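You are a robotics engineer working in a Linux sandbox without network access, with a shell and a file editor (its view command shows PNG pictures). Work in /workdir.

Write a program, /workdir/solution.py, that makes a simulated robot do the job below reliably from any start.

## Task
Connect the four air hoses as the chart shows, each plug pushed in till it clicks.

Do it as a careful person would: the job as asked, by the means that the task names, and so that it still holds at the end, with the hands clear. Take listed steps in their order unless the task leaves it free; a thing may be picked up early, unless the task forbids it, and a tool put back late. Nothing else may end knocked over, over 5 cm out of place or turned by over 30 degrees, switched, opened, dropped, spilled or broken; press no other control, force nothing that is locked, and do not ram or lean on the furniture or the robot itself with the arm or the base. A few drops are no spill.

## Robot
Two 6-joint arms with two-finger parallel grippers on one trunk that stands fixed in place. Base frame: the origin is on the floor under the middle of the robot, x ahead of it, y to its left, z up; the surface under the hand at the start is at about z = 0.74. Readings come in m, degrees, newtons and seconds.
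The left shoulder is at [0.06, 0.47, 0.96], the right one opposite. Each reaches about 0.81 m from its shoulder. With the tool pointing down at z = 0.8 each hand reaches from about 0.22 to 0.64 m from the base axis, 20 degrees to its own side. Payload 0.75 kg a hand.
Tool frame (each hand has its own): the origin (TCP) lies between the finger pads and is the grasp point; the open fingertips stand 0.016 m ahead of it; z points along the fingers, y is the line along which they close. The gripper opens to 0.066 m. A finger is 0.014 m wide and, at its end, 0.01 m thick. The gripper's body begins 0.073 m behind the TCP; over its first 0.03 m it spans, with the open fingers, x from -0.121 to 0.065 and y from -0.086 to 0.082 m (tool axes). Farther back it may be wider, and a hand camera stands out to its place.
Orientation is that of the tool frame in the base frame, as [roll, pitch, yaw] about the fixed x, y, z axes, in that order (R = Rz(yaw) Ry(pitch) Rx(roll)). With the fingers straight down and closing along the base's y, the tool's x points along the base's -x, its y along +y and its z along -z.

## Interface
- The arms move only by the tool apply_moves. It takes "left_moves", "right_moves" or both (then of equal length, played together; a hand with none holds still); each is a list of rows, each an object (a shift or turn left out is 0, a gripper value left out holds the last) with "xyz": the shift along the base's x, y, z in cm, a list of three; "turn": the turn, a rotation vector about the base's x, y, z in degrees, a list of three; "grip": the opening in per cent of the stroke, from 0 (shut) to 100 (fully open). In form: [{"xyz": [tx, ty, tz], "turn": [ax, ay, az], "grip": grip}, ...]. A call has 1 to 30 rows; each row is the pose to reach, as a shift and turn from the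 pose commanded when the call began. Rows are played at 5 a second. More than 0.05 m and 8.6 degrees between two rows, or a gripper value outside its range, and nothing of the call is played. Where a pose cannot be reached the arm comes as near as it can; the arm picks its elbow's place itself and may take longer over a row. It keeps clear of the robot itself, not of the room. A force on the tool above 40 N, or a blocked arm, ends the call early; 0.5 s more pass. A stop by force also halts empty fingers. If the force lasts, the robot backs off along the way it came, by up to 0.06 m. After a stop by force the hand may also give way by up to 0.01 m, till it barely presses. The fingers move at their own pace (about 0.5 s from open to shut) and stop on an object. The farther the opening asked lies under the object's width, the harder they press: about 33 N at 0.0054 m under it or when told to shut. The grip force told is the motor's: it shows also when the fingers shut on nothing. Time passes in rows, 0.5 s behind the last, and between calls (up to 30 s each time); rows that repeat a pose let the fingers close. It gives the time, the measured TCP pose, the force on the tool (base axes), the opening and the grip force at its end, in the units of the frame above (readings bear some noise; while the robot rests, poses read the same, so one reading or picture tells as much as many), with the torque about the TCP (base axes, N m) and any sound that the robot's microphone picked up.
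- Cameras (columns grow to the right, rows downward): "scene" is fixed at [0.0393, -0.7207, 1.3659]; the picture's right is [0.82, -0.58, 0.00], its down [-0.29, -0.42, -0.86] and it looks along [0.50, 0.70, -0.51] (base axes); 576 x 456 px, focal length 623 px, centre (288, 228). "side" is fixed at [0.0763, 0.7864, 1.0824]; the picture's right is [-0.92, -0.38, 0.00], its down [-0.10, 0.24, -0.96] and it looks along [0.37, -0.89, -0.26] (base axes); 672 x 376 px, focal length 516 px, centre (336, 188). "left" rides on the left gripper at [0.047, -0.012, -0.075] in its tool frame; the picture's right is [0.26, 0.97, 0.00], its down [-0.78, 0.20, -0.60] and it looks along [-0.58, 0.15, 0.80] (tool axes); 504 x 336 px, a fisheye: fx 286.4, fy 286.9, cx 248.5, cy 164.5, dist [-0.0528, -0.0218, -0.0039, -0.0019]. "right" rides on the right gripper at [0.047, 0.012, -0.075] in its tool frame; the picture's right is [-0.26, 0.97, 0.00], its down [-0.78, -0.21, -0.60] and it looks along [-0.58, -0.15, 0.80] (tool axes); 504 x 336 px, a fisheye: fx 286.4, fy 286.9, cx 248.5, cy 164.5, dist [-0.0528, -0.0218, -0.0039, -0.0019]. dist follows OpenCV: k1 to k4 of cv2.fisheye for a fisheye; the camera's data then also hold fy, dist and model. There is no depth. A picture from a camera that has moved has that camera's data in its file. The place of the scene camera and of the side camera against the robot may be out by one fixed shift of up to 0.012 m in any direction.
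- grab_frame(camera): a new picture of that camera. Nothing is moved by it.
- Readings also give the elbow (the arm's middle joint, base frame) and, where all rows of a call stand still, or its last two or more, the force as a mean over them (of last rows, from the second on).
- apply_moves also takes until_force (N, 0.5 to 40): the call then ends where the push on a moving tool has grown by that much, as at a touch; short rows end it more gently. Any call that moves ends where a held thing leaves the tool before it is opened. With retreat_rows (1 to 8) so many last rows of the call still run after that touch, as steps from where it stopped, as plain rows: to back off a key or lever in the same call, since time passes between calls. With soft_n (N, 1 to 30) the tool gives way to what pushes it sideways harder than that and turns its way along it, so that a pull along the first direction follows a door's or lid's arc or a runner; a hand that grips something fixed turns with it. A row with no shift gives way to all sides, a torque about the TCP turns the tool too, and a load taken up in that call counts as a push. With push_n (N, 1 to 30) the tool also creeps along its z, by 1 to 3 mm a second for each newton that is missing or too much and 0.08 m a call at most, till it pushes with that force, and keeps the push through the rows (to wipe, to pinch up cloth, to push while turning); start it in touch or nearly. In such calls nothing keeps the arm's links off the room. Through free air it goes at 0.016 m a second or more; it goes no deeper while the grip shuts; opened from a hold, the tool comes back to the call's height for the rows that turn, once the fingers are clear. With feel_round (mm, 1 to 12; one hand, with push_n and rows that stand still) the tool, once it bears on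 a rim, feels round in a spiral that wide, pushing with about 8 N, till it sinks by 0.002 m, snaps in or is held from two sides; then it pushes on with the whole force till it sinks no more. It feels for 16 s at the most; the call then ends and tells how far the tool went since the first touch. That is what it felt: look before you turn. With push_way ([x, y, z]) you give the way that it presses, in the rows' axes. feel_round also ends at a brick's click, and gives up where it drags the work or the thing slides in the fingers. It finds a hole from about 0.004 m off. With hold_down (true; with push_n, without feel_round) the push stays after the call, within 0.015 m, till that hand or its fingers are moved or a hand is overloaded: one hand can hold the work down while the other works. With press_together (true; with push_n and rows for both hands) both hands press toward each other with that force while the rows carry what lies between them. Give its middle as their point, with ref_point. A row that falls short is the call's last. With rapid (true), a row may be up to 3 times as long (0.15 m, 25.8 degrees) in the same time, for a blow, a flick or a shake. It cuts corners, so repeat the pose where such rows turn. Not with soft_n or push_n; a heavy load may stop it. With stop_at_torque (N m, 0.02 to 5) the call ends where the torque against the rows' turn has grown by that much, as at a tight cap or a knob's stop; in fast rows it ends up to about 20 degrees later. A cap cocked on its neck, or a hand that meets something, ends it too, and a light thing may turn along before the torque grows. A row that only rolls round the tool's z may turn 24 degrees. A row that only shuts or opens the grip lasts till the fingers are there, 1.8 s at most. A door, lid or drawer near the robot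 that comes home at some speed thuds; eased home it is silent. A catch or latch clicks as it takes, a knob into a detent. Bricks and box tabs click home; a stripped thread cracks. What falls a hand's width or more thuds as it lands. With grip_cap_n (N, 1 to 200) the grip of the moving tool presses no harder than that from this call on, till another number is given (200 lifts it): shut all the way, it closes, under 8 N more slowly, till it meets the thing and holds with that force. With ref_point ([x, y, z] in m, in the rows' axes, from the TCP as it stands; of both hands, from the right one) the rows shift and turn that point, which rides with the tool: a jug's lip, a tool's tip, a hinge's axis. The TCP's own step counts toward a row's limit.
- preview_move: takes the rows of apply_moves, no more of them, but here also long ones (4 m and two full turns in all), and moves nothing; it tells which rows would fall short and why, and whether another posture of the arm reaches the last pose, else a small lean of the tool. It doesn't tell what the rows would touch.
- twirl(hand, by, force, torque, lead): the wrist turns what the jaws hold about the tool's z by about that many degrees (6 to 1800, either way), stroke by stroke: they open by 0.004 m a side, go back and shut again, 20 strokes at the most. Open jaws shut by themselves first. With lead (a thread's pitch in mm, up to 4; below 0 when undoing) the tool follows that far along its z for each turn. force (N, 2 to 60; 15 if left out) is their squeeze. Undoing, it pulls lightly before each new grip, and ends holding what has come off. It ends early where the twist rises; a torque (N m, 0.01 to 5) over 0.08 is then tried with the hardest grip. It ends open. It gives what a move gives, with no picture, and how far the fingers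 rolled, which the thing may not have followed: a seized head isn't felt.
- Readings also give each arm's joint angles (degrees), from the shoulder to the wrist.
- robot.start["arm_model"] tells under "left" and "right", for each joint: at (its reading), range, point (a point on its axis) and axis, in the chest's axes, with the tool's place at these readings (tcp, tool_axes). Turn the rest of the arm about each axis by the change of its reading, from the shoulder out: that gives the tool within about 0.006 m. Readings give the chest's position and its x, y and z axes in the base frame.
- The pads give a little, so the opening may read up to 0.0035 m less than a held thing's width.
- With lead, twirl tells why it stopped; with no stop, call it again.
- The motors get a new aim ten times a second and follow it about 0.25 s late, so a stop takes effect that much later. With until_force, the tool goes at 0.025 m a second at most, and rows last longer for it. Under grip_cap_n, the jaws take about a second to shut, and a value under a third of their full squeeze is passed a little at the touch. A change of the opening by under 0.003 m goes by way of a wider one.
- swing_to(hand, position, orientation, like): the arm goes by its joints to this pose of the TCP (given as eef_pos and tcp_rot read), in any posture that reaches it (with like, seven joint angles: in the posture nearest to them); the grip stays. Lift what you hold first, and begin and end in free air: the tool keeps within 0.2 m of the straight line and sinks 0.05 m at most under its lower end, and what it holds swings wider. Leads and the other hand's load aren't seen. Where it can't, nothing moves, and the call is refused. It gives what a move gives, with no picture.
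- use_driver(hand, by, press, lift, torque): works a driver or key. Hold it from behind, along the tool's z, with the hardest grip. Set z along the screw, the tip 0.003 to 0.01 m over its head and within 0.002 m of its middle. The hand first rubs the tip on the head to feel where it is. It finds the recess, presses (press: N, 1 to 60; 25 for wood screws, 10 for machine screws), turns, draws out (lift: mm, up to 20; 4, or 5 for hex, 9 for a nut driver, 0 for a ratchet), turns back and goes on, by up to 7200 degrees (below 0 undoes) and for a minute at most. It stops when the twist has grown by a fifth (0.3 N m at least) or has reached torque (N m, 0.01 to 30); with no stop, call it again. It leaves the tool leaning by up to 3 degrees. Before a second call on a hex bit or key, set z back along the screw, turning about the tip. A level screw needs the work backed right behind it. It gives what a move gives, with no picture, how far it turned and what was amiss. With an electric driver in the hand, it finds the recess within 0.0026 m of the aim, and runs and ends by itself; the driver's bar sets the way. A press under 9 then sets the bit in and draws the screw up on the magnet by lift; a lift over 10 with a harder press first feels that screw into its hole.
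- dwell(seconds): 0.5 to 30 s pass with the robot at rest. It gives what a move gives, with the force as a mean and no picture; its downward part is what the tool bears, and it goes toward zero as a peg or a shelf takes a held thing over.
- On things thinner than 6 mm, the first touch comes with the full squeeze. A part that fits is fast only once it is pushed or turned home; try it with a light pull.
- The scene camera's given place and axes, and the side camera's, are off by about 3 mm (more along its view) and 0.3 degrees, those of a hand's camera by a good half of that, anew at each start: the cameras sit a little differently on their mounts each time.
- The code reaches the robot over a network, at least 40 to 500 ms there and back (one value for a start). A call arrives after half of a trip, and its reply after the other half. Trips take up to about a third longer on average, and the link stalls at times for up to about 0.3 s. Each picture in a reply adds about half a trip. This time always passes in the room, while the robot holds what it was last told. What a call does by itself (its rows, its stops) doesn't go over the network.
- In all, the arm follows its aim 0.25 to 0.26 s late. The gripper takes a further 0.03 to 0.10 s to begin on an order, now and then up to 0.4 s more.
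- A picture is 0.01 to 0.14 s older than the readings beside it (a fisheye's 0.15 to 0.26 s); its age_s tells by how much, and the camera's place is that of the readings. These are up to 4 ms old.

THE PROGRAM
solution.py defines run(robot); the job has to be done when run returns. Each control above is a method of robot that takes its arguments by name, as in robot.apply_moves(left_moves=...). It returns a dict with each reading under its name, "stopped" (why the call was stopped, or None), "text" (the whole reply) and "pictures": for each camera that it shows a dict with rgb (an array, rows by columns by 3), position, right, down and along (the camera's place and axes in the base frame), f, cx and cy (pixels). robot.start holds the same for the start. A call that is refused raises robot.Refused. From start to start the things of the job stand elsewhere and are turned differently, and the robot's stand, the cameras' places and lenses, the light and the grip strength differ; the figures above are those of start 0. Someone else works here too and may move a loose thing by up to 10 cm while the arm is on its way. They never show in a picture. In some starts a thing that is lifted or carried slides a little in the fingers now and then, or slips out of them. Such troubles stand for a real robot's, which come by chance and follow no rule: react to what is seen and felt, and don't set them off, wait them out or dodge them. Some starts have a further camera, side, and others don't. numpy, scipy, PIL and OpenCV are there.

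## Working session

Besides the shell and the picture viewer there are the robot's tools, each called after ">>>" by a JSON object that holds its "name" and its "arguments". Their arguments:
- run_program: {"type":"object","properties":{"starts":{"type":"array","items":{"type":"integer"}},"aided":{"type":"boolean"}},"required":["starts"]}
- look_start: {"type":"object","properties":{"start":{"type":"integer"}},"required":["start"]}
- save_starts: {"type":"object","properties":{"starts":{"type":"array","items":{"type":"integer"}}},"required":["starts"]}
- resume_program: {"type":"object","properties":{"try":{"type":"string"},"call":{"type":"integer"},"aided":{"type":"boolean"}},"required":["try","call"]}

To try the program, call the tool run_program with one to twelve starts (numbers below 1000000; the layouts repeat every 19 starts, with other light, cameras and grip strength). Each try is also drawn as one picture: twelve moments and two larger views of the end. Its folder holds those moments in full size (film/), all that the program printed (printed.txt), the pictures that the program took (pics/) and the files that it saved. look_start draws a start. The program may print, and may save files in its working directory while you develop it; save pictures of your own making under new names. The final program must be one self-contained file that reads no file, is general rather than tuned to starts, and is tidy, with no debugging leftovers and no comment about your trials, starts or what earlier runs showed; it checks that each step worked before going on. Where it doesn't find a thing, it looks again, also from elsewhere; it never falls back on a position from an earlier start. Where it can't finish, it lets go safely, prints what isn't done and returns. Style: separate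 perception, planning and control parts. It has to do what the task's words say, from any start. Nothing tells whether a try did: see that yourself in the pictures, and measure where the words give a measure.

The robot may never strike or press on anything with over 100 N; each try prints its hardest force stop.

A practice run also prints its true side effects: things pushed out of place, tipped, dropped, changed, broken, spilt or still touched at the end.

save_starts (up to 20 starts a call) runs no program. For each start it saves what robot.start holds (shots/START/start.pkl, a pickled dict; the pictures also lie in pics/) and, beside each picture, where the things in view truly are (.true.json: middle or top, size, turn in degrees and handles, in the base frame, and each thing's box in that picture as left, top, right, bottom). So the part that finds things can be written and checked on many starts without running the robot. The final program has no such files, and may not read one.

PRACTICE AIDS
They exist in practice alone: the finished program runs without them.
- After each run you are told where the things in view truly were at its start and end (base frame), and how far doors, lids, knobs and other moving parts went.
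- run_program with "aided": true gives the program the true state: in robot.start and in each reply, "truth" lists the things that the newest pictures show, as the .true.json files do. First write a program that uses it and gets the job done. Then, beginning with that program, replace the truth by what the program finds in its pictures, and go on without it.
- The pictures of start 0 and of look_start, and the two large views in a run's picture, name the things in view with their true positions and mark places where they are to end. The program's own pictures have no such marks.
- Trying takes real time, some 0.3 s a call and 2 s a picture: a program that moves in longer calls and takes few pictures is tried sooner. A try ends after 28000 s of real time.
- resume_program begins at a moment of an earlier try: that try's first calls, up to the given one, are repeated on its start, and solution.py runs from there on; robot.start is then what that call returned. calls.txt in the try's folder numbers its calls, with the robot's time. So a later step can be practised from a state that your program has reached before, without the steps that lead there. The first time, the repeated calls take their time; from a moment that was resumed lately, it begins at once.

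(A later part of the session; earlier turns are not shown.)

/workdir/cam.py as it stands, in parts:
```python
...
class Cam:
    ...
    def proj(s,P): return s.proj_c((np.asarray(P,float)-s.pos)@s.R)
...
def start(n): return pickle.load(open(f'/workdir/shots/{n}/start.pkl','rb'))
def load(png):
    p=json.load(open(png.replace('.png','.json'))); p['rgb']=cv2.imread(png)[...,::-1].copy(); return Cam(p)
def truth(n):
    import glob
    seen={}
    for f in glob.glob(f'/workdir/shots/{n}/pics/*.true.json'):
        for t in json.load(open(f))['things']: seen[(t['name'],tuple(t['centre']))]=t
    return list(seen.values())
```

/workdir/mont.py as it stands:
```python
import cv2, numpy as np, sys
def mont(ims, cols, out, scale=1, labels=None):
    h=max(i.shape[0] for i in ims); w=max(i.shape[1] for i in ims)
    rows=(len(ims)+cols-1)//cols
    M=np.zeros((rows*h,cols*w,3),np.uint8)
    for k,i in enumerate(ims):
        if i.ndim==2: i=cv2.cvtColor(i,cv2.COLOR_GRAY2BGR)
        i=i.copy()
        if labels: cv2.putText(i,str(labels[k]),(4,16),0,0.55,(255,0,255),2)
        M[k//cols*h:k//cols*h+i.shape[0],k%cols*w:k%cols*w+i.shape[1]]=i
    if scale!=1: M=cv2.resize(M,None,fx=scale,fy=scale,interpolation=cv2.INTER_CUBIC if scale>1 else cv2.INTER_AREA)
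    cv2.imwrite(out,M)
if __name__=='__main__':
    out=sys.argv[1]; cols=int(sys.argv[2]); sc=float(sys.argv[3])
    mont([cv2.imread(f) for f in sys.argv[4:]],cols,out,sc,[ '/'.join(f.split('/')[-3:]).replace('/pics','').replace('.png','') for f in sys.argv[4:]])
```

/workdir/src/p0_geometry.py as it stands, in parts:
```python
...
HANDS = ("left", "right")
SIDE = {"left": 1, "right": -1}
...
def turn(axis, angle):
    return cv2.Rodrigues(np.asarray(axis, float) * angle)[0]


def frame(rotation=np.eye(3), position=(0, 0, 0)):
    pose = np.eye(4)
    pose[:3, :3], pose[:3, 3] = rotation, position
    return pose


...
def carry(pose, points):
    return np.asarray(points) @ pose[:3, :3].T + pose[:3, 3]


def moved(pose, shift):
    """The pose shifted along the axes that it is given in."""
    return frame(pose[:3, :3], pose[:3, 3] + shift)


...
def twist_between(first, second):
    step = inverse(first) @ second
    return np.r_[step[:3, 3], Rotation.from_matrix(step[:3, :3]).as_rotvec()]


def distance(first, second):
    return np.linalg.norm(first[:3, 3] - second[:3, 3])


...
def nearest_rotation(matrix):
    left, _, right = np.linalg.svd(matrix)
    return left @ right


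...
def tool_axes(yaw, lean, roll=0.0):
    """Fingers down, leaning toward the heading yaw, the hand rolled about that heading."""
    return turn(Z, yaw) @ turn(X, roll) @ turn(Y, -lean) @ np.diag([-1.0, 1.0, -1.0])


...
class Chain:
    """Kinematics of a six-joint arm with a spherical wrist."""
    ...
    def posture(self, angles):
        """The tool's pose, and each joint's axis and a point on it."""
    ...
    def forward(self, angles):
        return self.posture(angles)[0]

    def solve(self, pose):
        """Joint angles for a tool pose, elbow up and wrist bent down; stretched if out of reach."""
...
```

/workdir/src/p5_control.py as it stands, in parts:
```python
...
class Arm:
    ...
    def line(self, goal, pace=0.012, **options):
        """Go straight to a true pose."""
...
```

View /workdir/v/a.png

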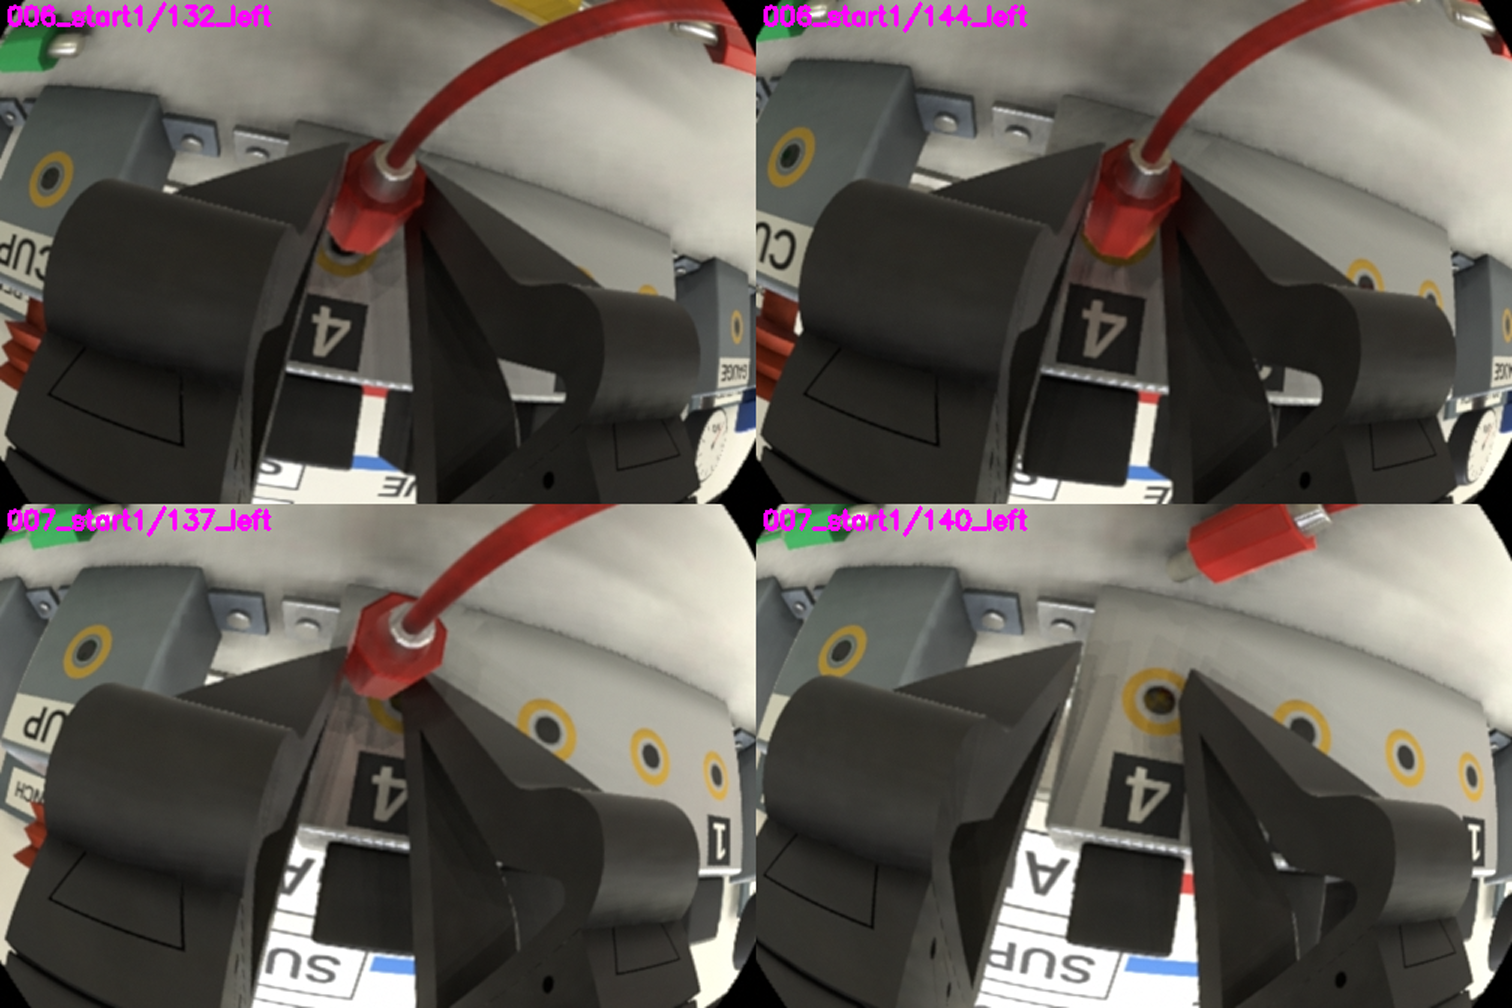

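```bash
cd /workdir && cat src/p0_geometry.py > solution.py && cat >> solution.py <<'E'
import pickle
np.set_printoptions(precision=2, suppress=True, linewidth=200)
def rp(r): return frame(Rotation.from_euler('xyz', r['left_tcp_rot'], degrees=True).as_matrix(), r['left_eef_pos'])
def run(robot):
    s = robot.start
    ch = Chain(s['arm_model']['left'], frame(nearest_rotation(np.array(s['chest axes']).T), s['chest position']))
    st = {'aim': ch.solve(rp(s)) + np.radians([0, 0.2, -0.3, 0, 0, 0])}; out = []
    def to(aim, tag, n=2, grip=None):
        o = ch.forward(st['aim']); rows = []
        for q in list(np.linspace(st['aim'], aim, n + 1)[1:]) + [aim] * 2:
            a, b = twist_between(o, ch.forward(q)).reshape(2, 3) @ o[:3, :3].T
            rows.append({'xyz': (100 * a).tolist(), 'turn': np.degrees(b).tolist()})
        if grip: rows[0]['grip'] = grip
        r = robot.apply_moves(left_moves=rows); st['aim'] = aim; q = ch.solve(rp(r))
        print(tag, rp(r)[:3, 3] * 1000, np.array(r['left_tcp_rot']), 'lack', np.degrees(aim - q), 'F', r.get('left_mean force'), r['left_torque'], r['stopped'], 'snap' in r['text'])
        out.append((tag, aim, q, r.get('left_mean force'), r['left_torque'])); return r
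    for i in range(9):
        r = to(ch.solve(moved(ch.forward(st['aim']), (0.003, 0, 0))), 'push', 1)
        if i == 4: break
    K = np.array([43, 265, 227, 10.4, 37, 10.4])
    base = st['aim'].copy(); q = ch.solve(rp(r)); T, ax, pt = ch.posture(q)
    P = carry(T, (0, 0, 0.007)); J = np.cross(ax, P - pt)
    print('J', J, np.degrees(J @ X * 10 / K))
    for f in (2, 4, 6, 8, 10, 12, 14, 16):
        r = to(base + J @ (f * X) / K, 'f%d' % f)
        if r['stopped']: break
    robot.grab_frame(camera='left')
    if not r['stopped']:
        for f in (8, 0): to(base + J @ (f * X) / K, 'f%d' % f)
        mid = base + J @ (3 * X) / K
        for j, amp in enumerate((3, 1.5, 1.5, 4, 3, 3)):
            for sg in (1, -1):
                r = to(mid + np.eye(6)[j] * np.radians(amp) * sg, 'j%d%+d' % (j, sg))
                if r['stopped']: break
            if r['stopped']: break
    robot.grab_frame(camera='left')
    pickle.dump(out, open('out.pkl', 'wb'))
E
```

```text
(no output)
```

>>> {"name": "resume_program", "arguments": {"try": "006_start1", "call": 109, "aided": true}}

```text
start 1: the program ran to its end; ended at 189 s after 13 calls; force stops 0; side effects: ah red hose b is still touched; picture: runs/008_start1/film.png
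truly, at the start (base frame, m): blue air hose middle [0.261, 0.292, 0.743]; blue hose plug middle [0.286, 0.161, 0.748], turned 26.0 degrees; blue hose plug middle [0.338, 0.183, 0.748], turned 26.0 degrees; yellow air hose middle [0.375, -0.081, 0.743]; yellow hose plug middle [0.366, 0.05, 0.748], turned -1.0 degrees; yellow hose plug middle [0.422, 0.046, 0.748], turned -1.0 degrees; red air hose middle [0.426, 0.365, 0.743]; red hose plug middle [0.4, 0.234, 0.748], turned 4.0 degrees; red hose plug middle [0.456, 0.235, 0.748], turned 4.0 degrees; green air hose middle [0.44, -0.215, 0.743]; green hose plug middle [0.417, -0.084, 0.748], turned 0.0 degrees; green hose plug middle [0.473, -0.086, 0.748], turned 0.0 degrees
truly, at the end (base frame, m): blue air hose middle [0.261, 0.288, 0.743]; blue hose plug middle [0.286, 0.161, 0.748], turned 26.0 degrees; blue hose plug middle [0.332, 0.173, 0.748], turned 26.0 degrees; yellow air hose middle [0.374, -0.081, 0.743]; yellow hose plug middle [0.366, 0.05, 0.748], turned 1.0 degrees; yellow hose plug middle [0.422, 0.046, 0.748], turned 0.0 degrees; red air hose middle [0.359, 0.127, 0.791]; red hose plug middle [0.408, 0.085, 0.748], turned -159.0 degrees; red hose plug middle [0.481, 0.024, 0.791], turned -8.0 degrees; green air hose middle [0.439, -0.216, 0.743]; green hose plug middle [0.417, -0.084, 0.748], turned 0.0 degrees; green hose plug middle [0.471, -0.088, 0.748], turned 1.0 degrees; hose chart middle [0.697, 0.089, 0.898], turned -97.0 degrees
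push [467.9  24.4 792.8] [178.4  37.7 177.8] lack [-0.05  0.59 -1.01  0.22  0.21 -0.36] F [0.39, -1.69, -4.76] [0.17, -0.02, 0.02] None False
push [471.2  24.7 794.9] [178.5  37.7 177.9] lack [ 0.01  0.86 -1.13  0.1   0.18 -0.22] F [-1.7, 1.85, -3.63] [0.16, -0.09, 0.05] None False
push [472.3  22.5 797.6] [178.9  37.7 178. ] lack [-0.2   1.2  -1.23 -0.1   0.22 -0.22] F [-4.66, 5.35, -1.61] [0.0, -0.08, -0.08] None False
push [472.4  19.2 800.1] [179.4  37.7 178.1] lack [-0.55  1.5  -1.3  -0.3   0.28 -0.32] F [-9.11, 10.23, -0.42] [-0.12, -0.06, -0.2] None False
push [472.6  16.8 802.5] [179.7  37.7 178.1] lack [-0.87  1.84 -1.49 -0.42  0.28 -0.41] F [-12.28, 13.87, 2.06] [-0.1, 0.0, -0.17] None False
J [[-0.45 -0.42 -0.  ]
 [-0.09  0.14 -0.61]
 [-0.17  0.26 -0.34]
 [-0.12 -0.02 -0.09]
 [-0.02  0.21 -0.02]
 [ 0.    0.    0.  ]] [-6.04 -0.19 -0.42 -6.6  -0.29  0.  ]
f2 [472.6  16.4 802.6] [179.1  37.8 177.4] lack [-2.16  1.66 -1.31 -1.63 -0.07  0.06] F [-14.49, 9.96, 2.24] [0.05, 0.36, 0.24] None False
f4 [472.7  15.2 803.3] [178.8  38.2 176.7] lack [-3.5   1.59 -1.38 -2.41 -0.01  0.13] F [-15.44, 4.62, 2.08] [0.16, 0.49, 0.4] None False
f6 [473.5  14.1 805.4] [177.9  39.1 175.4] lack [-4.94  1.54 -1.42 -2.46 -0.17  0.11] F [-24.63, 14.13, 4.82] [0.01, 0.52, 0.28] None False
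f8 [475.8  13.9 807. ] [177.2  39.9 174.4] lack [-6.15  1.43 -1.41 -2.67 -0.17  0.1 ] F [-22.71, 6.67, 3.78] [0.21, 0.53, 0.5] None False
f10 [480.3  13.7 810.1] [176.4  41.1 173.1] lack [-7.24  1.34 -1.34 -2.41  0.02  0.11] F [-24.34, 6.41, 3.86] [0.07, 0.6, 0.33] None False
f12 [482.2  12.8 812.5] [176.2  41.7 172.5] lack [-8.41  1.37 -1.35 -3.03  0.18  0.14] F None [-0.09, -0.11, -0.16] stopped in row 3 (left hand): the arm was blocked; the commanded pose is now the measured one False
```

```bash
cd /workdir; cut -c1-300 runs/008_start1/printed.txt
```

```text
push [467.9  24.4 792.8] [178.4  37.7 177.8] lack [-0.05  0.59 -1.01  0.22  0.21 -0.36] F [0.39, -1.69, -4.76] [0.17, -0.02, 0.02] None False
push [471.2  24.7 794.9] [178.5  37.7 177.9] lack [ 0.01  0.86 -1.13  0.1   0.18 -0.22] F [-1.7, 1.85, -3.63] [0.16, -0.09, 0.05] None False
push [472.3  22.5 797.6] [178.9  37.7 178. ] lack [-0.2   1.2  -1.23 -0.1   0.22 -0.22] F [-4.66, 5.35, -1.61] [0.0, -0.08, -0.08] None False
push [472.4  19.2 800.1] [179.4  37.7 178.1] lack [-0.55  1.5  -1.3  -0.3   0.28 -0.32] F [-9.11, 10.23, -0.42] [-0.12, -0.06, -0.2] None False
push [472.6  16.8 802.5] [179.7  37.7 178.1] lack [-0.87  1.84 -1.49 -0.42  0.28 -0.41] F [-12.28, 13.87, 2.06] [-0.1, 0.0, -0.17] None False
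J [[-0.45 -0.42 -0.  ]
 [-0.09  0.14 -0.61]
 [-0.17  0.26 -0.34]
 [-0.12 -0.02 -0.09]
 [-0.02  0.21 -0.02]
 [ 0.    0.    0.  ]] [-6.04 -0.19 -0.42 -6.6  -0.29  0.  ]
f2 [472.6  16.4 802.6] [179.1  37.8 177.4] lack [-2.16  1.66 -1.31 -1.63 -0.07  0.06] F [-14.49, 9.96, 2.24] [0.05, 0.36, 0.24] None False
f4 [472.7  15.2 803.3] [178.8  38.2 176.7] lack [-3.5   1.59 -1.38 -2.41 -0.01  0.13] F [-15.44, 4.62, 2.08] [0.16, 0.49, 0.4] None False
f6 [473.5  14.1 805.4] [177.9  39.1 175.4] lack [-4.94  1.54 -1.42 -2.46 -0.17  0.11] F [-24.63, 14.13, 4.82] [0.01, 0.52, 0.28] None False
f8 [475.8  13.9 807. ] [177.2  39.9 174.4] lack [-6.15  1.43 -1.41 -2.67 -0.17  0.1 ] F [-22.71, 6.67, 3.78] [0.21, 0.53, 0.5] None False
f10 [480.3  13.7 810.1] [176.4  41.1 173.1] lack [-7.24  1.34 -1.34 -2.41  0.02  0.11] F [-24.34, 6.41, 3.86] [0.07, 0.6, 0.33] None False
f12 [482.2  12.8 812.5] [176.2  41.7 172.5] lack [-8.41  1.37 -1.35 -3.03  0.18  0.14] F None [-0.09, -0.11, -0.16] stopped in row 3 (left hand): the arm was blocked; the commanded pose is now the measured one False
```

```bash
cd /workdir && P=runs/006_start1/pics; python3 mont.py v/a.png 3 1.2 $P/003_left.png $P/022_right.png $P/006_left.png $P/024_right.png $P/040_right.png $P/041_left.png $P/008_left.png $P/016_left.png $P/018_left.png
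```

```text
(no output)
```

View /workdir/v/a.png

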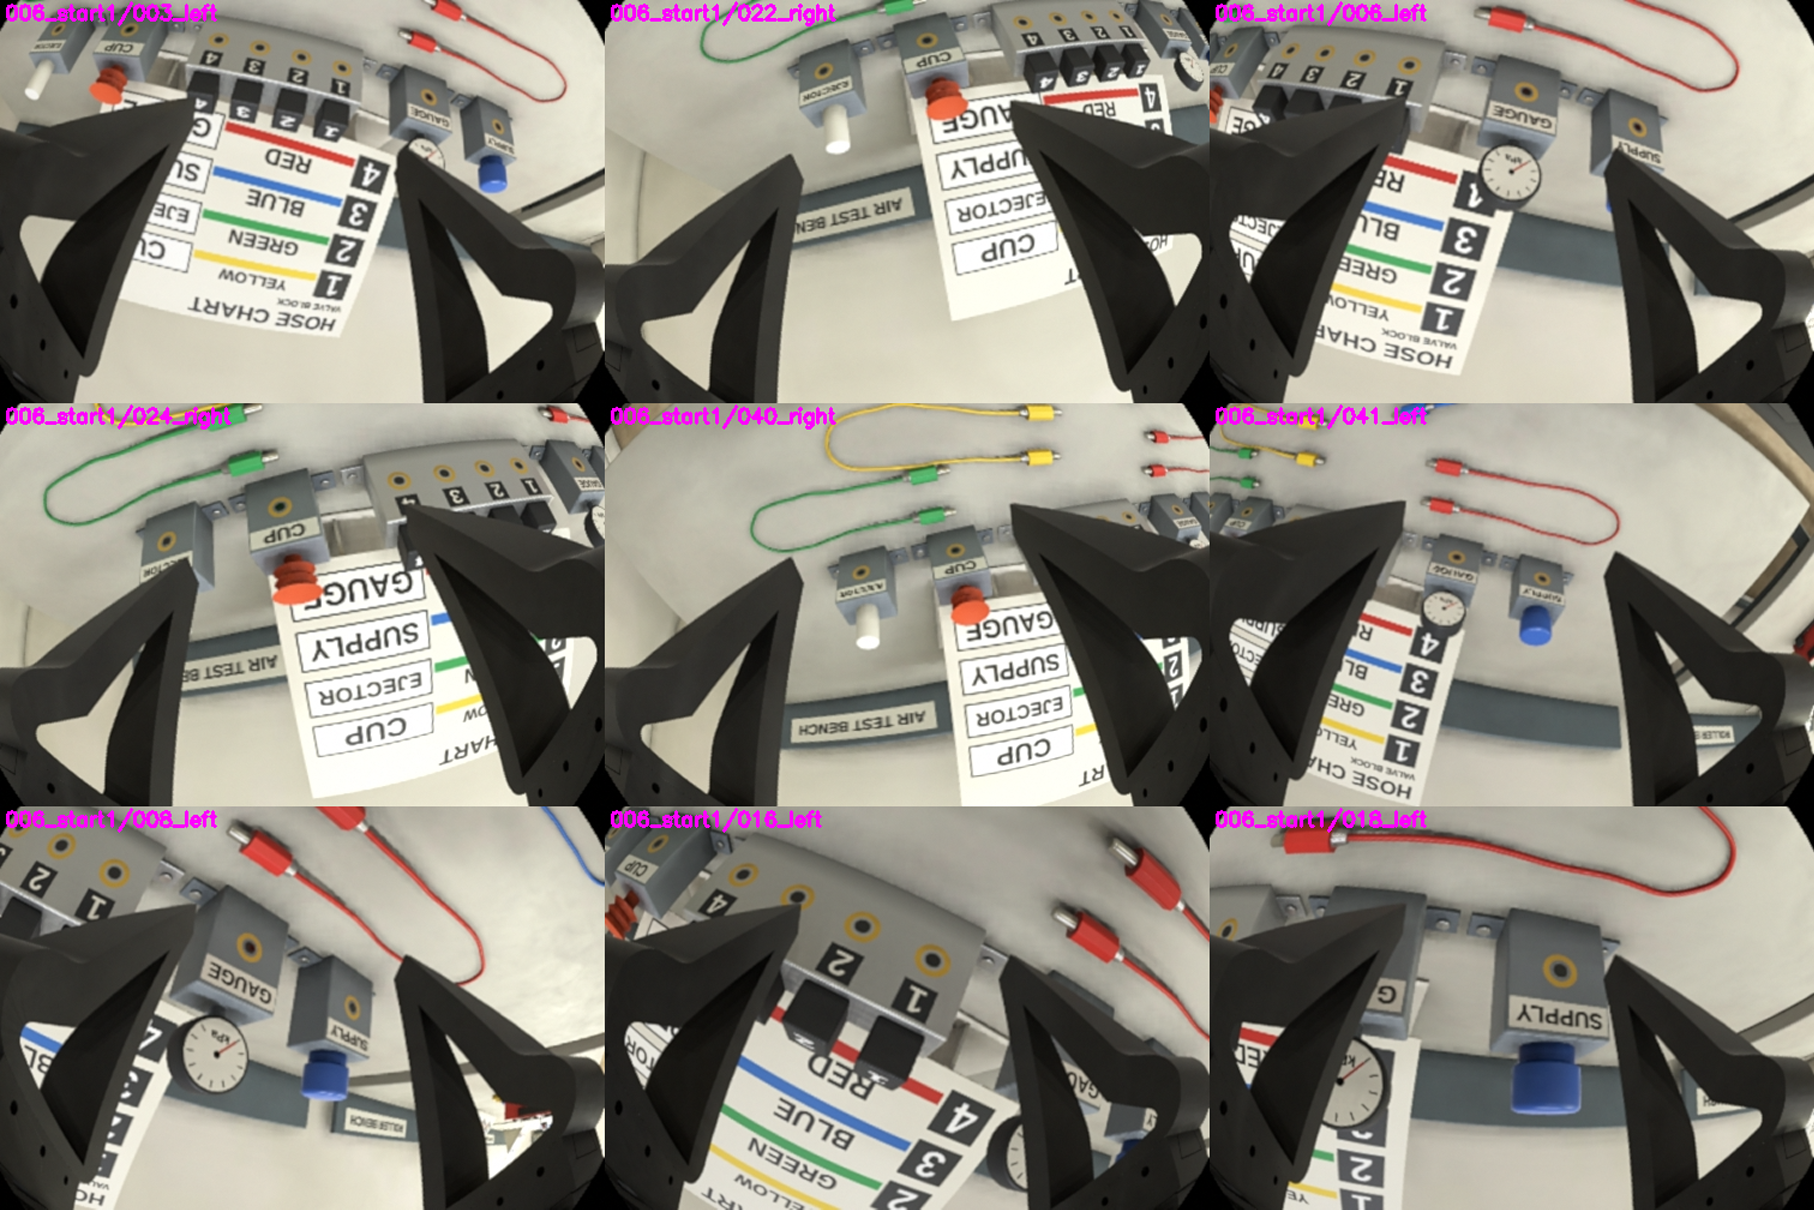

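```bash
cd /workdir && python3 - <<'E'
import pickle,cv2
from mont import mont
ims=[]
for n in range(19):
    s=pickle.load(open(f'shots/{n}/start.pkl','rb')); ims.append(s['pictures']['scene']['rgb'][...,::-1].copy()); print(n,list(s['pictures']),s['pictures']['scene']['position'],s['pictures']['scene']['f'],s['pictures']['scene']['rgb'].shape,s['chest position'],s['right_eef_pos'])
mont(ims,5,'v/a.png',0.66,list(range(19)))
E
```

```text
0 ['scene', 'right', 'left', 'side'] [ 0.0393 -0.7207  1.3659] 622.7 (456, 576, 3) [-0.0001, -0.0, 0.9598] [0.2648, -0.1163, 1.0913]
1 ['scene', 'right', 'left', 'side'] [0.0953 0.8574 1.2469] 594.1 (456, 576, 3) [-0.0001, -0.0, 0.96] [0.284, -0.0511, 1.0627]
2 ['scene', 'right', 'left', 'side'] [ 0.1231 -0.8818  1.1052] 522.7 (456, 576, 3) [0.0001, 0.0001, 0.96] [0.3052, -0.1783, 1.0773]
3 ['scene', 'right', 'left', 'side'] [-0.1849 -0.4758  1.4147] 532.1 (456, 576, 3) [0.0003, 0.0, 0.96] [0.3129, -0.1636, 1.0729]
4 ['scene', 'right', 'left', 'side'] [ 0.0969 -0.7747  1.4186] 626.4 (456, 576, 3) [0.0001, -0.0, 0.9601] [0.3234, -0.265, 1.1163]
5 ['scene', 'right', 'left', 'side'] [0.1314 0.7188 1.4056] 576.3 (456, 576, 3) [0.0001, 0.0001, 0.96] [0.3305, -0.1224, 1.0297]
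6 ['scene', 'right', 'left', 'side'] [0.1717 0.9751 1.7172] 626.4 (456, 576, 3) [-0.0, -0.0001, 0.9599] [0.2764, -0.0816, 1.0564]
7 ['scene', 'right', 'left', 'side'] [ 0.1311 -0.7635  1.1956] 626.4 (456, 576, 3) [0.0001, -0.0, 0.96] [0.3346, -0.1102, 1.0258]
8 ['scene', 'right', 'left', 'side'] [ 0.1005 -0.8635  1.1429] 626.4 (456, 576, 3) [-0.0001, 0.0002, 0.9599] [0.3677, -0.1966, 1.0022]
9 ['scene', 'right', 'left', 'side'] [0.2869 0.7011 1.4515] 545.0 (456, 576, 3) [-0.0, 0.0, 0.9598] [0.3236, -0.1398, 1.0017]
10 ['scene', 'right', 'left', 'side'] [0.1595 0.6687 1.2241] 553.9 (456, 576, 3) [-0.0001, 0.0001, 0.96] [0.3299, -0.2979, 1.1221]
11 ['scene', 'right', 'left', 'side'] [ 0.1184 -0.7689  1.1772] 604.7 (456, 576, 3) [0.0, -0.0001, 0.9599] [0.3335, -0.1143, 1.0265]
12 ['scene', 'right', 'left', 'side'] [0.5202 0.5731 1.5986] 495.0 (456, 576, 3) [-0.0001, 0.0001, 0.96] [0.3236, -0.1402, 1.0492]
13 ['scene', 'right', 'left', 'side'] [0.123  0.7186 1.3001] 626.4 (456, 576, 3) [0.0, -0.0001, 0.9599] [0.3729, -0.2605, 1.0227]
14 ['scene', 'right', 'left', 'side'] [ 0.0577 -0.8496  1.1692] 626.4 (456, 576, 3) [-0.0002, -0.0, 0.9601] [0.3115, -0.2789, 1.1214]
15 ['scene', 'right', 'left', 'side'] [0.3541 0.7134 1.429 ] 553.9 (456, 576, 3) [-0.0, 0.0, 0.9601] [0.2696, -0.1038, 1.0679]
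16 ['scene', 'right', 'left', 'side'] [ 0.0178 -0.8219  1.2074] 623.6 (456, 576, 3) [0.0002, 0.0001, 0.96] [0.3373, -0.246, 1.0567]
17 ['scene', 'right', 'left', 'side'] [0.1819 0.6665 1.4278] 548.8 (456, 576, 3) [-0.0002, 0.0, 0.9599] [0.2671, -0.1098, 1.0655]
18 ['scene', 'right', 'left', 'side'] [ 0.2554 -0.9064  1.087 ] 541.4 (456, 576, 3) [0.0001, 0.0, 0.9601] [0.3712, -0.2779, 1.0962]
```

View /workdir/v/a.png

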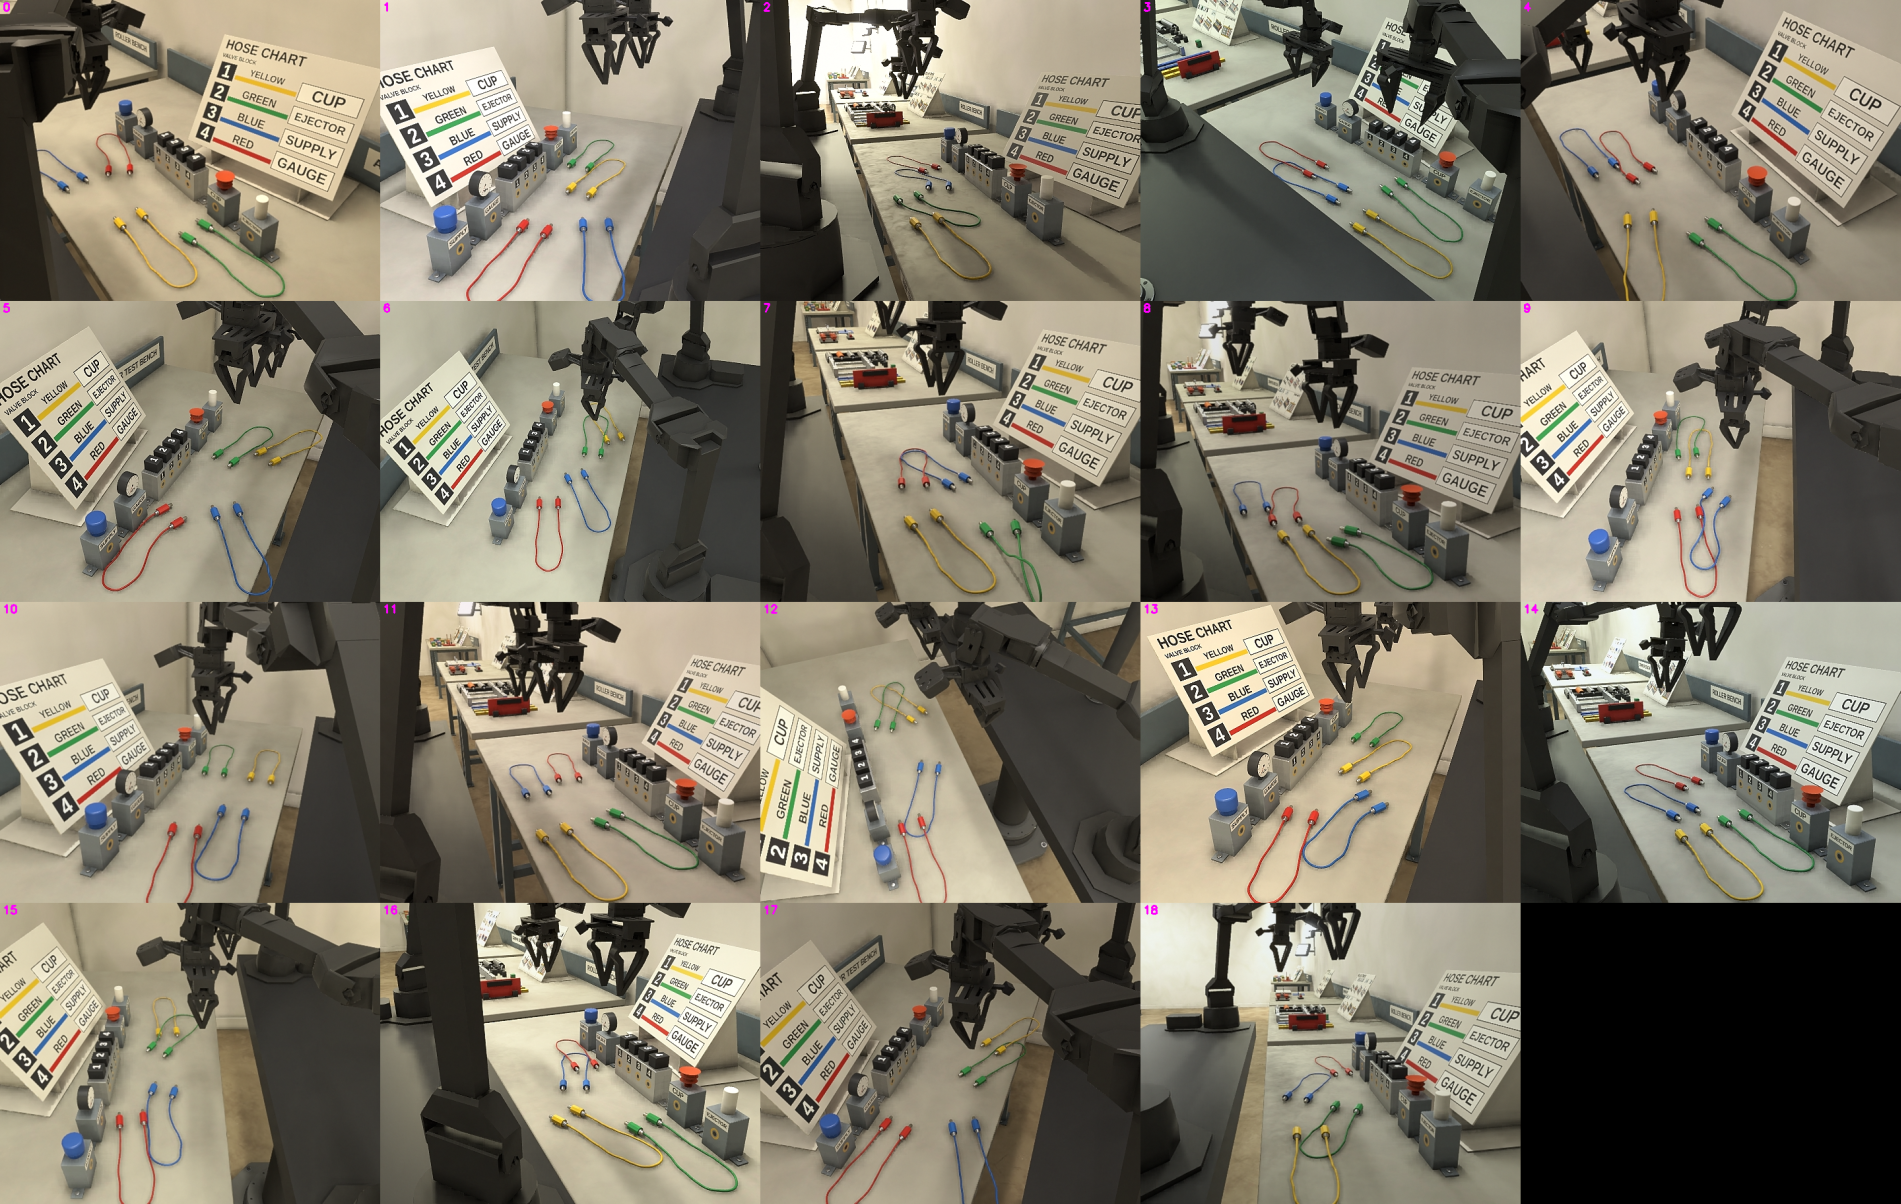

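```bash
cd /workdir && cat > t_chartgeo.py <<'E'
from t_cal import *
from cam import *
from scipy.optimize import least_squares
obs=[]
for n in range(19):
    s=start(n); T=[t for t in truth(n) if 'chart' in t['name']]
    if not T: continue
    t=T[0]; print(n,t)
    c=Cam(s['pictures']['scene']); rgb=c.rgb.astype(float); r,g,b=np.moveaxis(rgb,2,0); v=rgb.max(2)+10
    L={'yellow':(np.minimum(r,g)-b)/v>0.5,'green':(g-np.maximum(r,b))/v>0.2,'blue':(b-r)/v>0.3,'red':(r-np.maximum(g,b))/v>0.5}
    F=frame(turn(Z,np.radians((t['yaw']+180+45)%90-45)),(*t['centre'][:2],0.74))
    for k,(col,m) in enumerate(L.items()):
        nn,lab,st,ce=cv2.connectedComponentsWithStats(m.astype(np.uint8))
        u=c.proj(carry(F,(0,0.03,0.2-0.05*k))); 
        if nn<2: continue
        j=1+np.argmin(np.linalg.norm(ce[1:]-u,axis=1)+1000*(st[1:,4]<120)); P=np.argwhere(lab==j)[:,::-1].astype(float)
        if P.min()<3 or P[:,0].max()>572: continue
        mu=P.mean(0); w,V=np.linalg.eigh(np.cov(P.T)); d=V[:,1]*np.sign(V[0,1]); h=np.sqrt(3*w[1])
        if n in (0,4,5,6,13,14,16,7,10,1): obs.append((n,k,c,F,mu-h*d,mu+h*d))
def pt(p,k,e): 
    s=p[2]-k*p[3]; return np.array([p[0]+s*np.sin(p[1]),p[4+e],s*np.cos(p[1])])
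ns=sorted({o[0] for o in obs})
def res(p): return np.concatenate([c.proj(carry(F,pt(p,k,e))+p[6+3*ns.index(n):9+3*ns.index(n)])-u for n,k,c,F,a,b in obs for e,u in enumerate((a,b))]+[p[6:]/0.005])
r=least_squares(res,np.r_[-0.05,0.4,0.22,0.055,0.13,-0.05,np.zeros(3*len(ns))],loss='soft_l1',x_scale=0.01); p=r.x
print(p[:6]*1000,np.degrees(p[1]),np.median(np.abs(r.fun)))
ims=[]
for n in (0,13,16,4):
    _,_,c,F,_,_=[o for o in obs if o[0]==n][0]
    ys,ss=np.meshgrid(np.arange(0.22,-0.22,-0.0005),np.arange(0.34,0.03,-0.0005))
    G=carry(F,np.dstack([p[0]+ss*np.sin(p[1]),ys,ss*np.cos(p[1])]))+p[6+3*ns.index(n):9+3*ns.index(n)]
    u=c.proj(G).astype(np.float32); im=cv2.remap(c.rgb[...,::-1],u[...,0],u[...,1],cv2.INTER_CUBIC)
    for y in np.arange(-0.2,0.21,0.02): x=int((0.22-y)/0.0005); cv2.line(im,(x,0),(x,700),(255,0,255),1); cv2.putText(im,'%d'%round(y*1000),(x,610),0,0.4,(255,0,0),1)
    for z in np.arange(0.04,0.34,0.02): x=int((0.34-z)/0.0005); cv2.line(im,(0,x),(900,x),(255,0,255),1); cv2.putText(im,'%d'%round(z*1000),(0,x),0,0.4,(255,0,0),1)
    ims.append(im)
mont(ims,2,'v/a.png')
E
python3 t_chartgeo.py
```

```text
3 {'name': 'hose chart', 'centre': [0.709, 0.075, 0.898], 'size': [0.42, 0.19, 0.315], 'yaw': -99.0, 'tilt': 0, 'foot_top_z': [0.74, 1.055], 'box': [1, 169, 248, 408]}
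8 {'name': 'hose chart', 'centre': [0.742, -0.054, 0.898], 'size': [0.42, 0.19, 0.315], 'yaw': -82.0, 'tilt': 0, 'foot_top_z': [0.74, 1.055], 'box': [19, 193, 229, 384]}
10 {'name': 'hose chart', 'centre': [0.689, -0.002, 0.898], 'size': [0.42, 0.19, 0.315], 'yaw': -90.0, 'tilt': 0, 'foot_top_z': [0.74, 1.055], 'box': [29, 176, 313, 392]}
13 {'name': 'hose chart', 'centre': [0.754, -0.167, 0.898], 'size': [0.42, 0.19, 0.315], 'yaw': -100.0, 'tilt': 0, 'foot_top_z': [0.74, 1.055], 'box': [-9, 174, 188, 392]}
14 {'name': 'hose chart', 'centre': [0.703, -0.042, 0.898], 'size': [0.42, 0.19, 0.315], 'yaw': -89.0, 'tilt': 0, 'foot_top_z': [0.74, 1.055], 'box': [24, 181, 289, 393]}
18 {'name': 'hose chart', 'centre': [0.683, -0.16, 0.898], 'size': [0.42, 0.19, 0.315], 'yaw': -89.0, 'tilt': 0, 'foot_top_z': [0.74, 1.055], 'box': [4, 173, 201, 374]}
[-125.45  512.67  273.66   57.65  132.94  -42.05] 29.373847048203622 0.4239235311574703Traceback (most recent call last):
  File "/workdir/t_chartgeo.py", line 28, in <module>
    _,_,c,F,_,_=[o for o in obs if o[0]==n][0]
                ~~~~~~~~~~~~~~~~~~~~~~~~~~~^^^
IndexError: list index out of range
```

View /workdir/v/a.png

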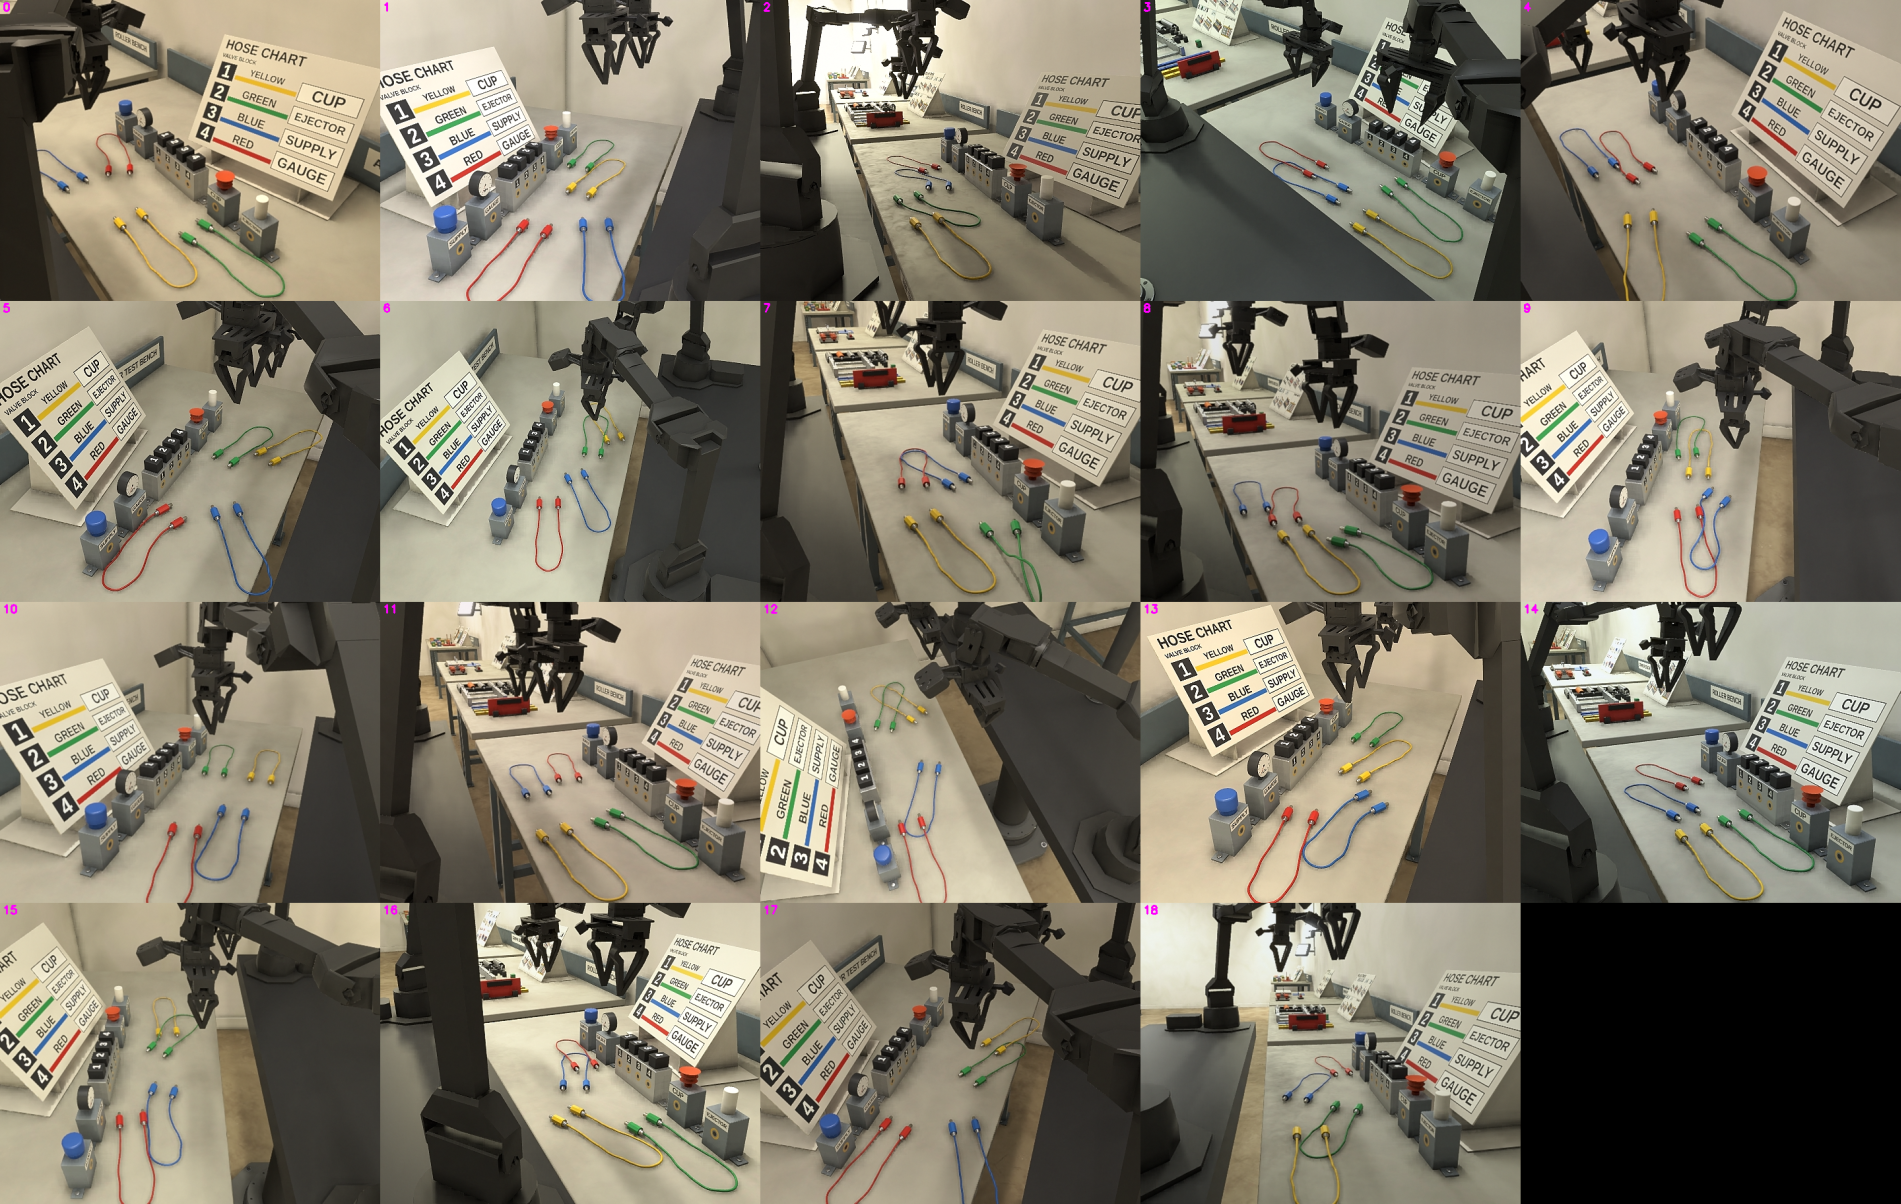

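```bash
cd /workdir && sed -i 's/for n in (0,13,16,4):/for n in (13,14):/; s/np.arange(0.34,0.03,-0.0005)/np.arange(0.37,0.06,-0.0005)/; s/(0.34-z)/(0.37-z)/; s/np.arange(0.04,0.34,0.02)/np.arange(0.08,0.37,0.02)/' t_chartgeo.py && python3 t_chartgeo.py | tail -1
```

```text
[-125.45  512.67  273.66   57.65  132.94  -42.05] 29.373847048203622 0.4239235311574703
```

View /workdir/v/a.png

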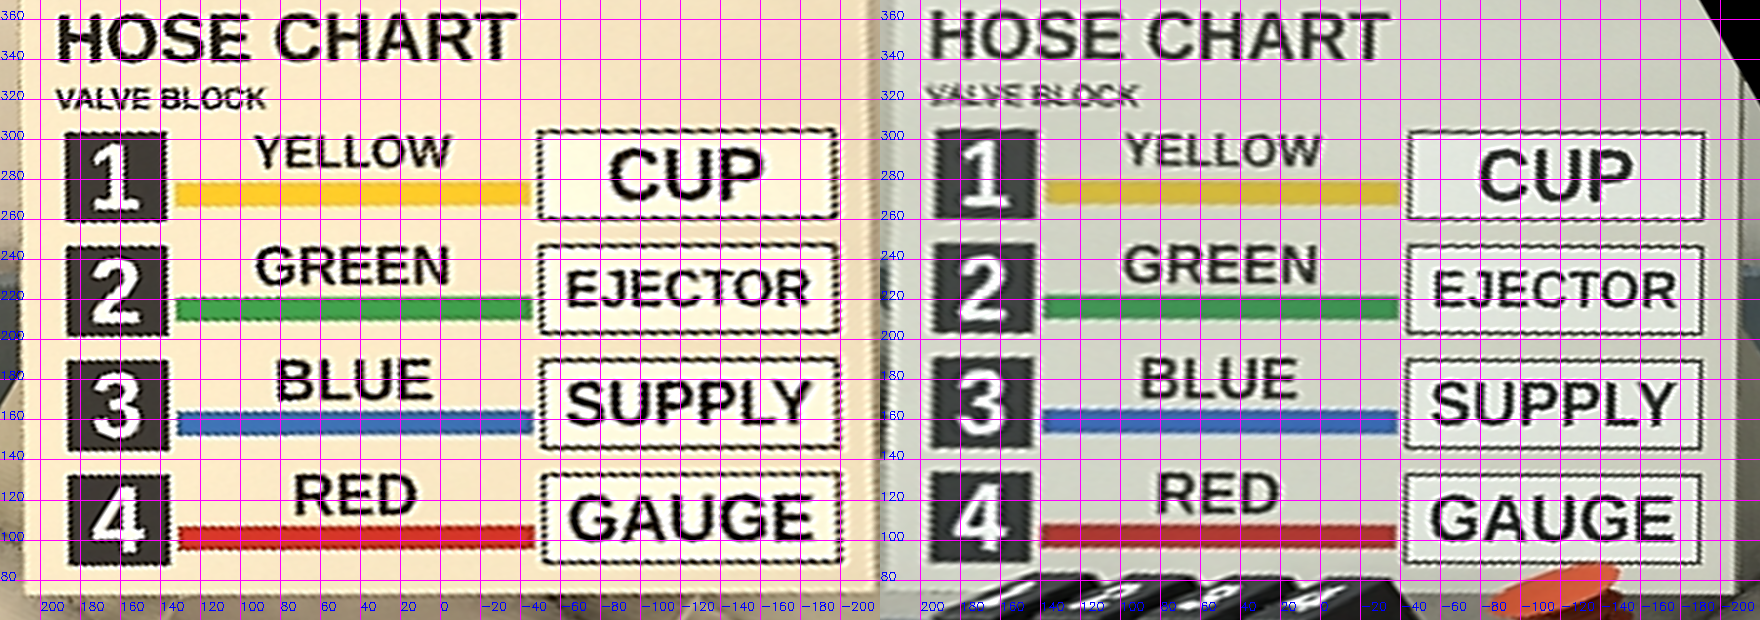

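```bash
cd /workdir && cat src/p0_geometry.py > solution.py && cat >> solution.py <<'E'
import pickle
np.set_printoptions(precision=2, suppress=True, linewidth=200)
def rp(r, h): return frame(Rotation.from_euler('xyz', r[h + '_tcp_rot'], degrees=True).as_matrix(), r[h + '_eef_pos'])
def run(robot):
    s = robot.start; chest = frame(nearest_rotation(np.array(s['chest axes']).T), s['chest position'])
    ch = {h: Chain(s['arm_model'][h], chest) for h in HANDS}; aim = {}; out = []
    for h in HANDS:
        r = robot.swing_to(hand=h, position=s[h + '_eef_pos'], orientation=s[h + '_tcp_rot'], like=s[h + '_joint angles'])
        aim[h] = ch[h].solve(rp(s, h)); print(r['time_s'], rp(r, h)[:3, 3] - rp(s, h)[:3, 3])
    def to(poses, tag, hold=1):
        goal = {h: ch[h].solve(poses[h]) for h in HANDS}
        n = 1 + int(max(max(distance(poses[h], ch[h].forward(aim[h])) / 0.03, np.abs(goal[h] - aim[h]).max() / 0.09, np.linalg.norm(twist_between(poses[h], ch[h].forward(aim[h]))[3:]) / 0.1) for h in HANDS))
        n = min(n, 28); rows = {}
        for h in HANDS:
            o = ch[h].forward(aim[h]); rows[h + '_moves'] = []
            for q in list(np.linspace(aim[h], goal[h], n + 1)[1:]) + [goal[h]] * hold:
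                a, b = twist_between(o, ch[h].forward(q)).reshape(2, 3) @ o[:3, :3].T
                rows[h + '_moves'].append({'xyz': (100 * a).tolist(), 'turn': np.degrees(b).tolist()})
        r = robot.apply_moves(**rows)
        for h in HANDS:
            q = ch[h].solve(rp(r, h)); aim[h] = q if r['stopped'] else goal[h]
            out.append((tag, h, goal[h], q, r[h + '_joint angles'], r[h + '_wrist_force'], r['time_s']))
        print(tag, r['time_s'], [np.degrees(o[2] - o[3]) for o in out[-2:]], r['stopped'])
    def both(x, y, z, yaw, lean, roll=0):
        return {h: frame(tool_axes(*np.radians([SIDE[h] * yaw, lean, SIDE[h] * roll])), (x, SIDE[h] * y, z)) for h in HANDS}
    to(both(0.3, 0.25, 1.0, 0, 12), 'far')
    for x, y, z, yaw, lean, roll in ((0.4, 0.28, 0.84, 0, 30, 0), (0.4, 0.12, 0.84, 0, 30, 0), (0.33, 0.16, 0.83, -60, 28, 0), (0.38, 0.22, 0.84, -85, 28, -14), (0.42, 0.12, 0.84, 10, 35, 8)):
        for k, dx in enumerate((-0.03, -0.015, -0.01, -0.005, 0, 0.005, 0.01, 0.015, 0.02)):
            to(both(x + dx, y, z, yaw, lean, roll), 'far' if k == 0 else 'x')
        to(both(x + 0.02, y, z, yaw, lean, roll), 'hold')
        for dz in (0.02, 0.04, 0.02, 0.01, 0.005, 0): to(both(x - 0.5 * dz + 0.02, y, z + dz, yaw, lean, roll), 'z')
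        to(both(0.3, y + 0.05, 0.98, yaw / 2, 15), 'far')
    pickle.dump(out, open('out.pkl', 'wb'))
E
```

```text
(no output)
```

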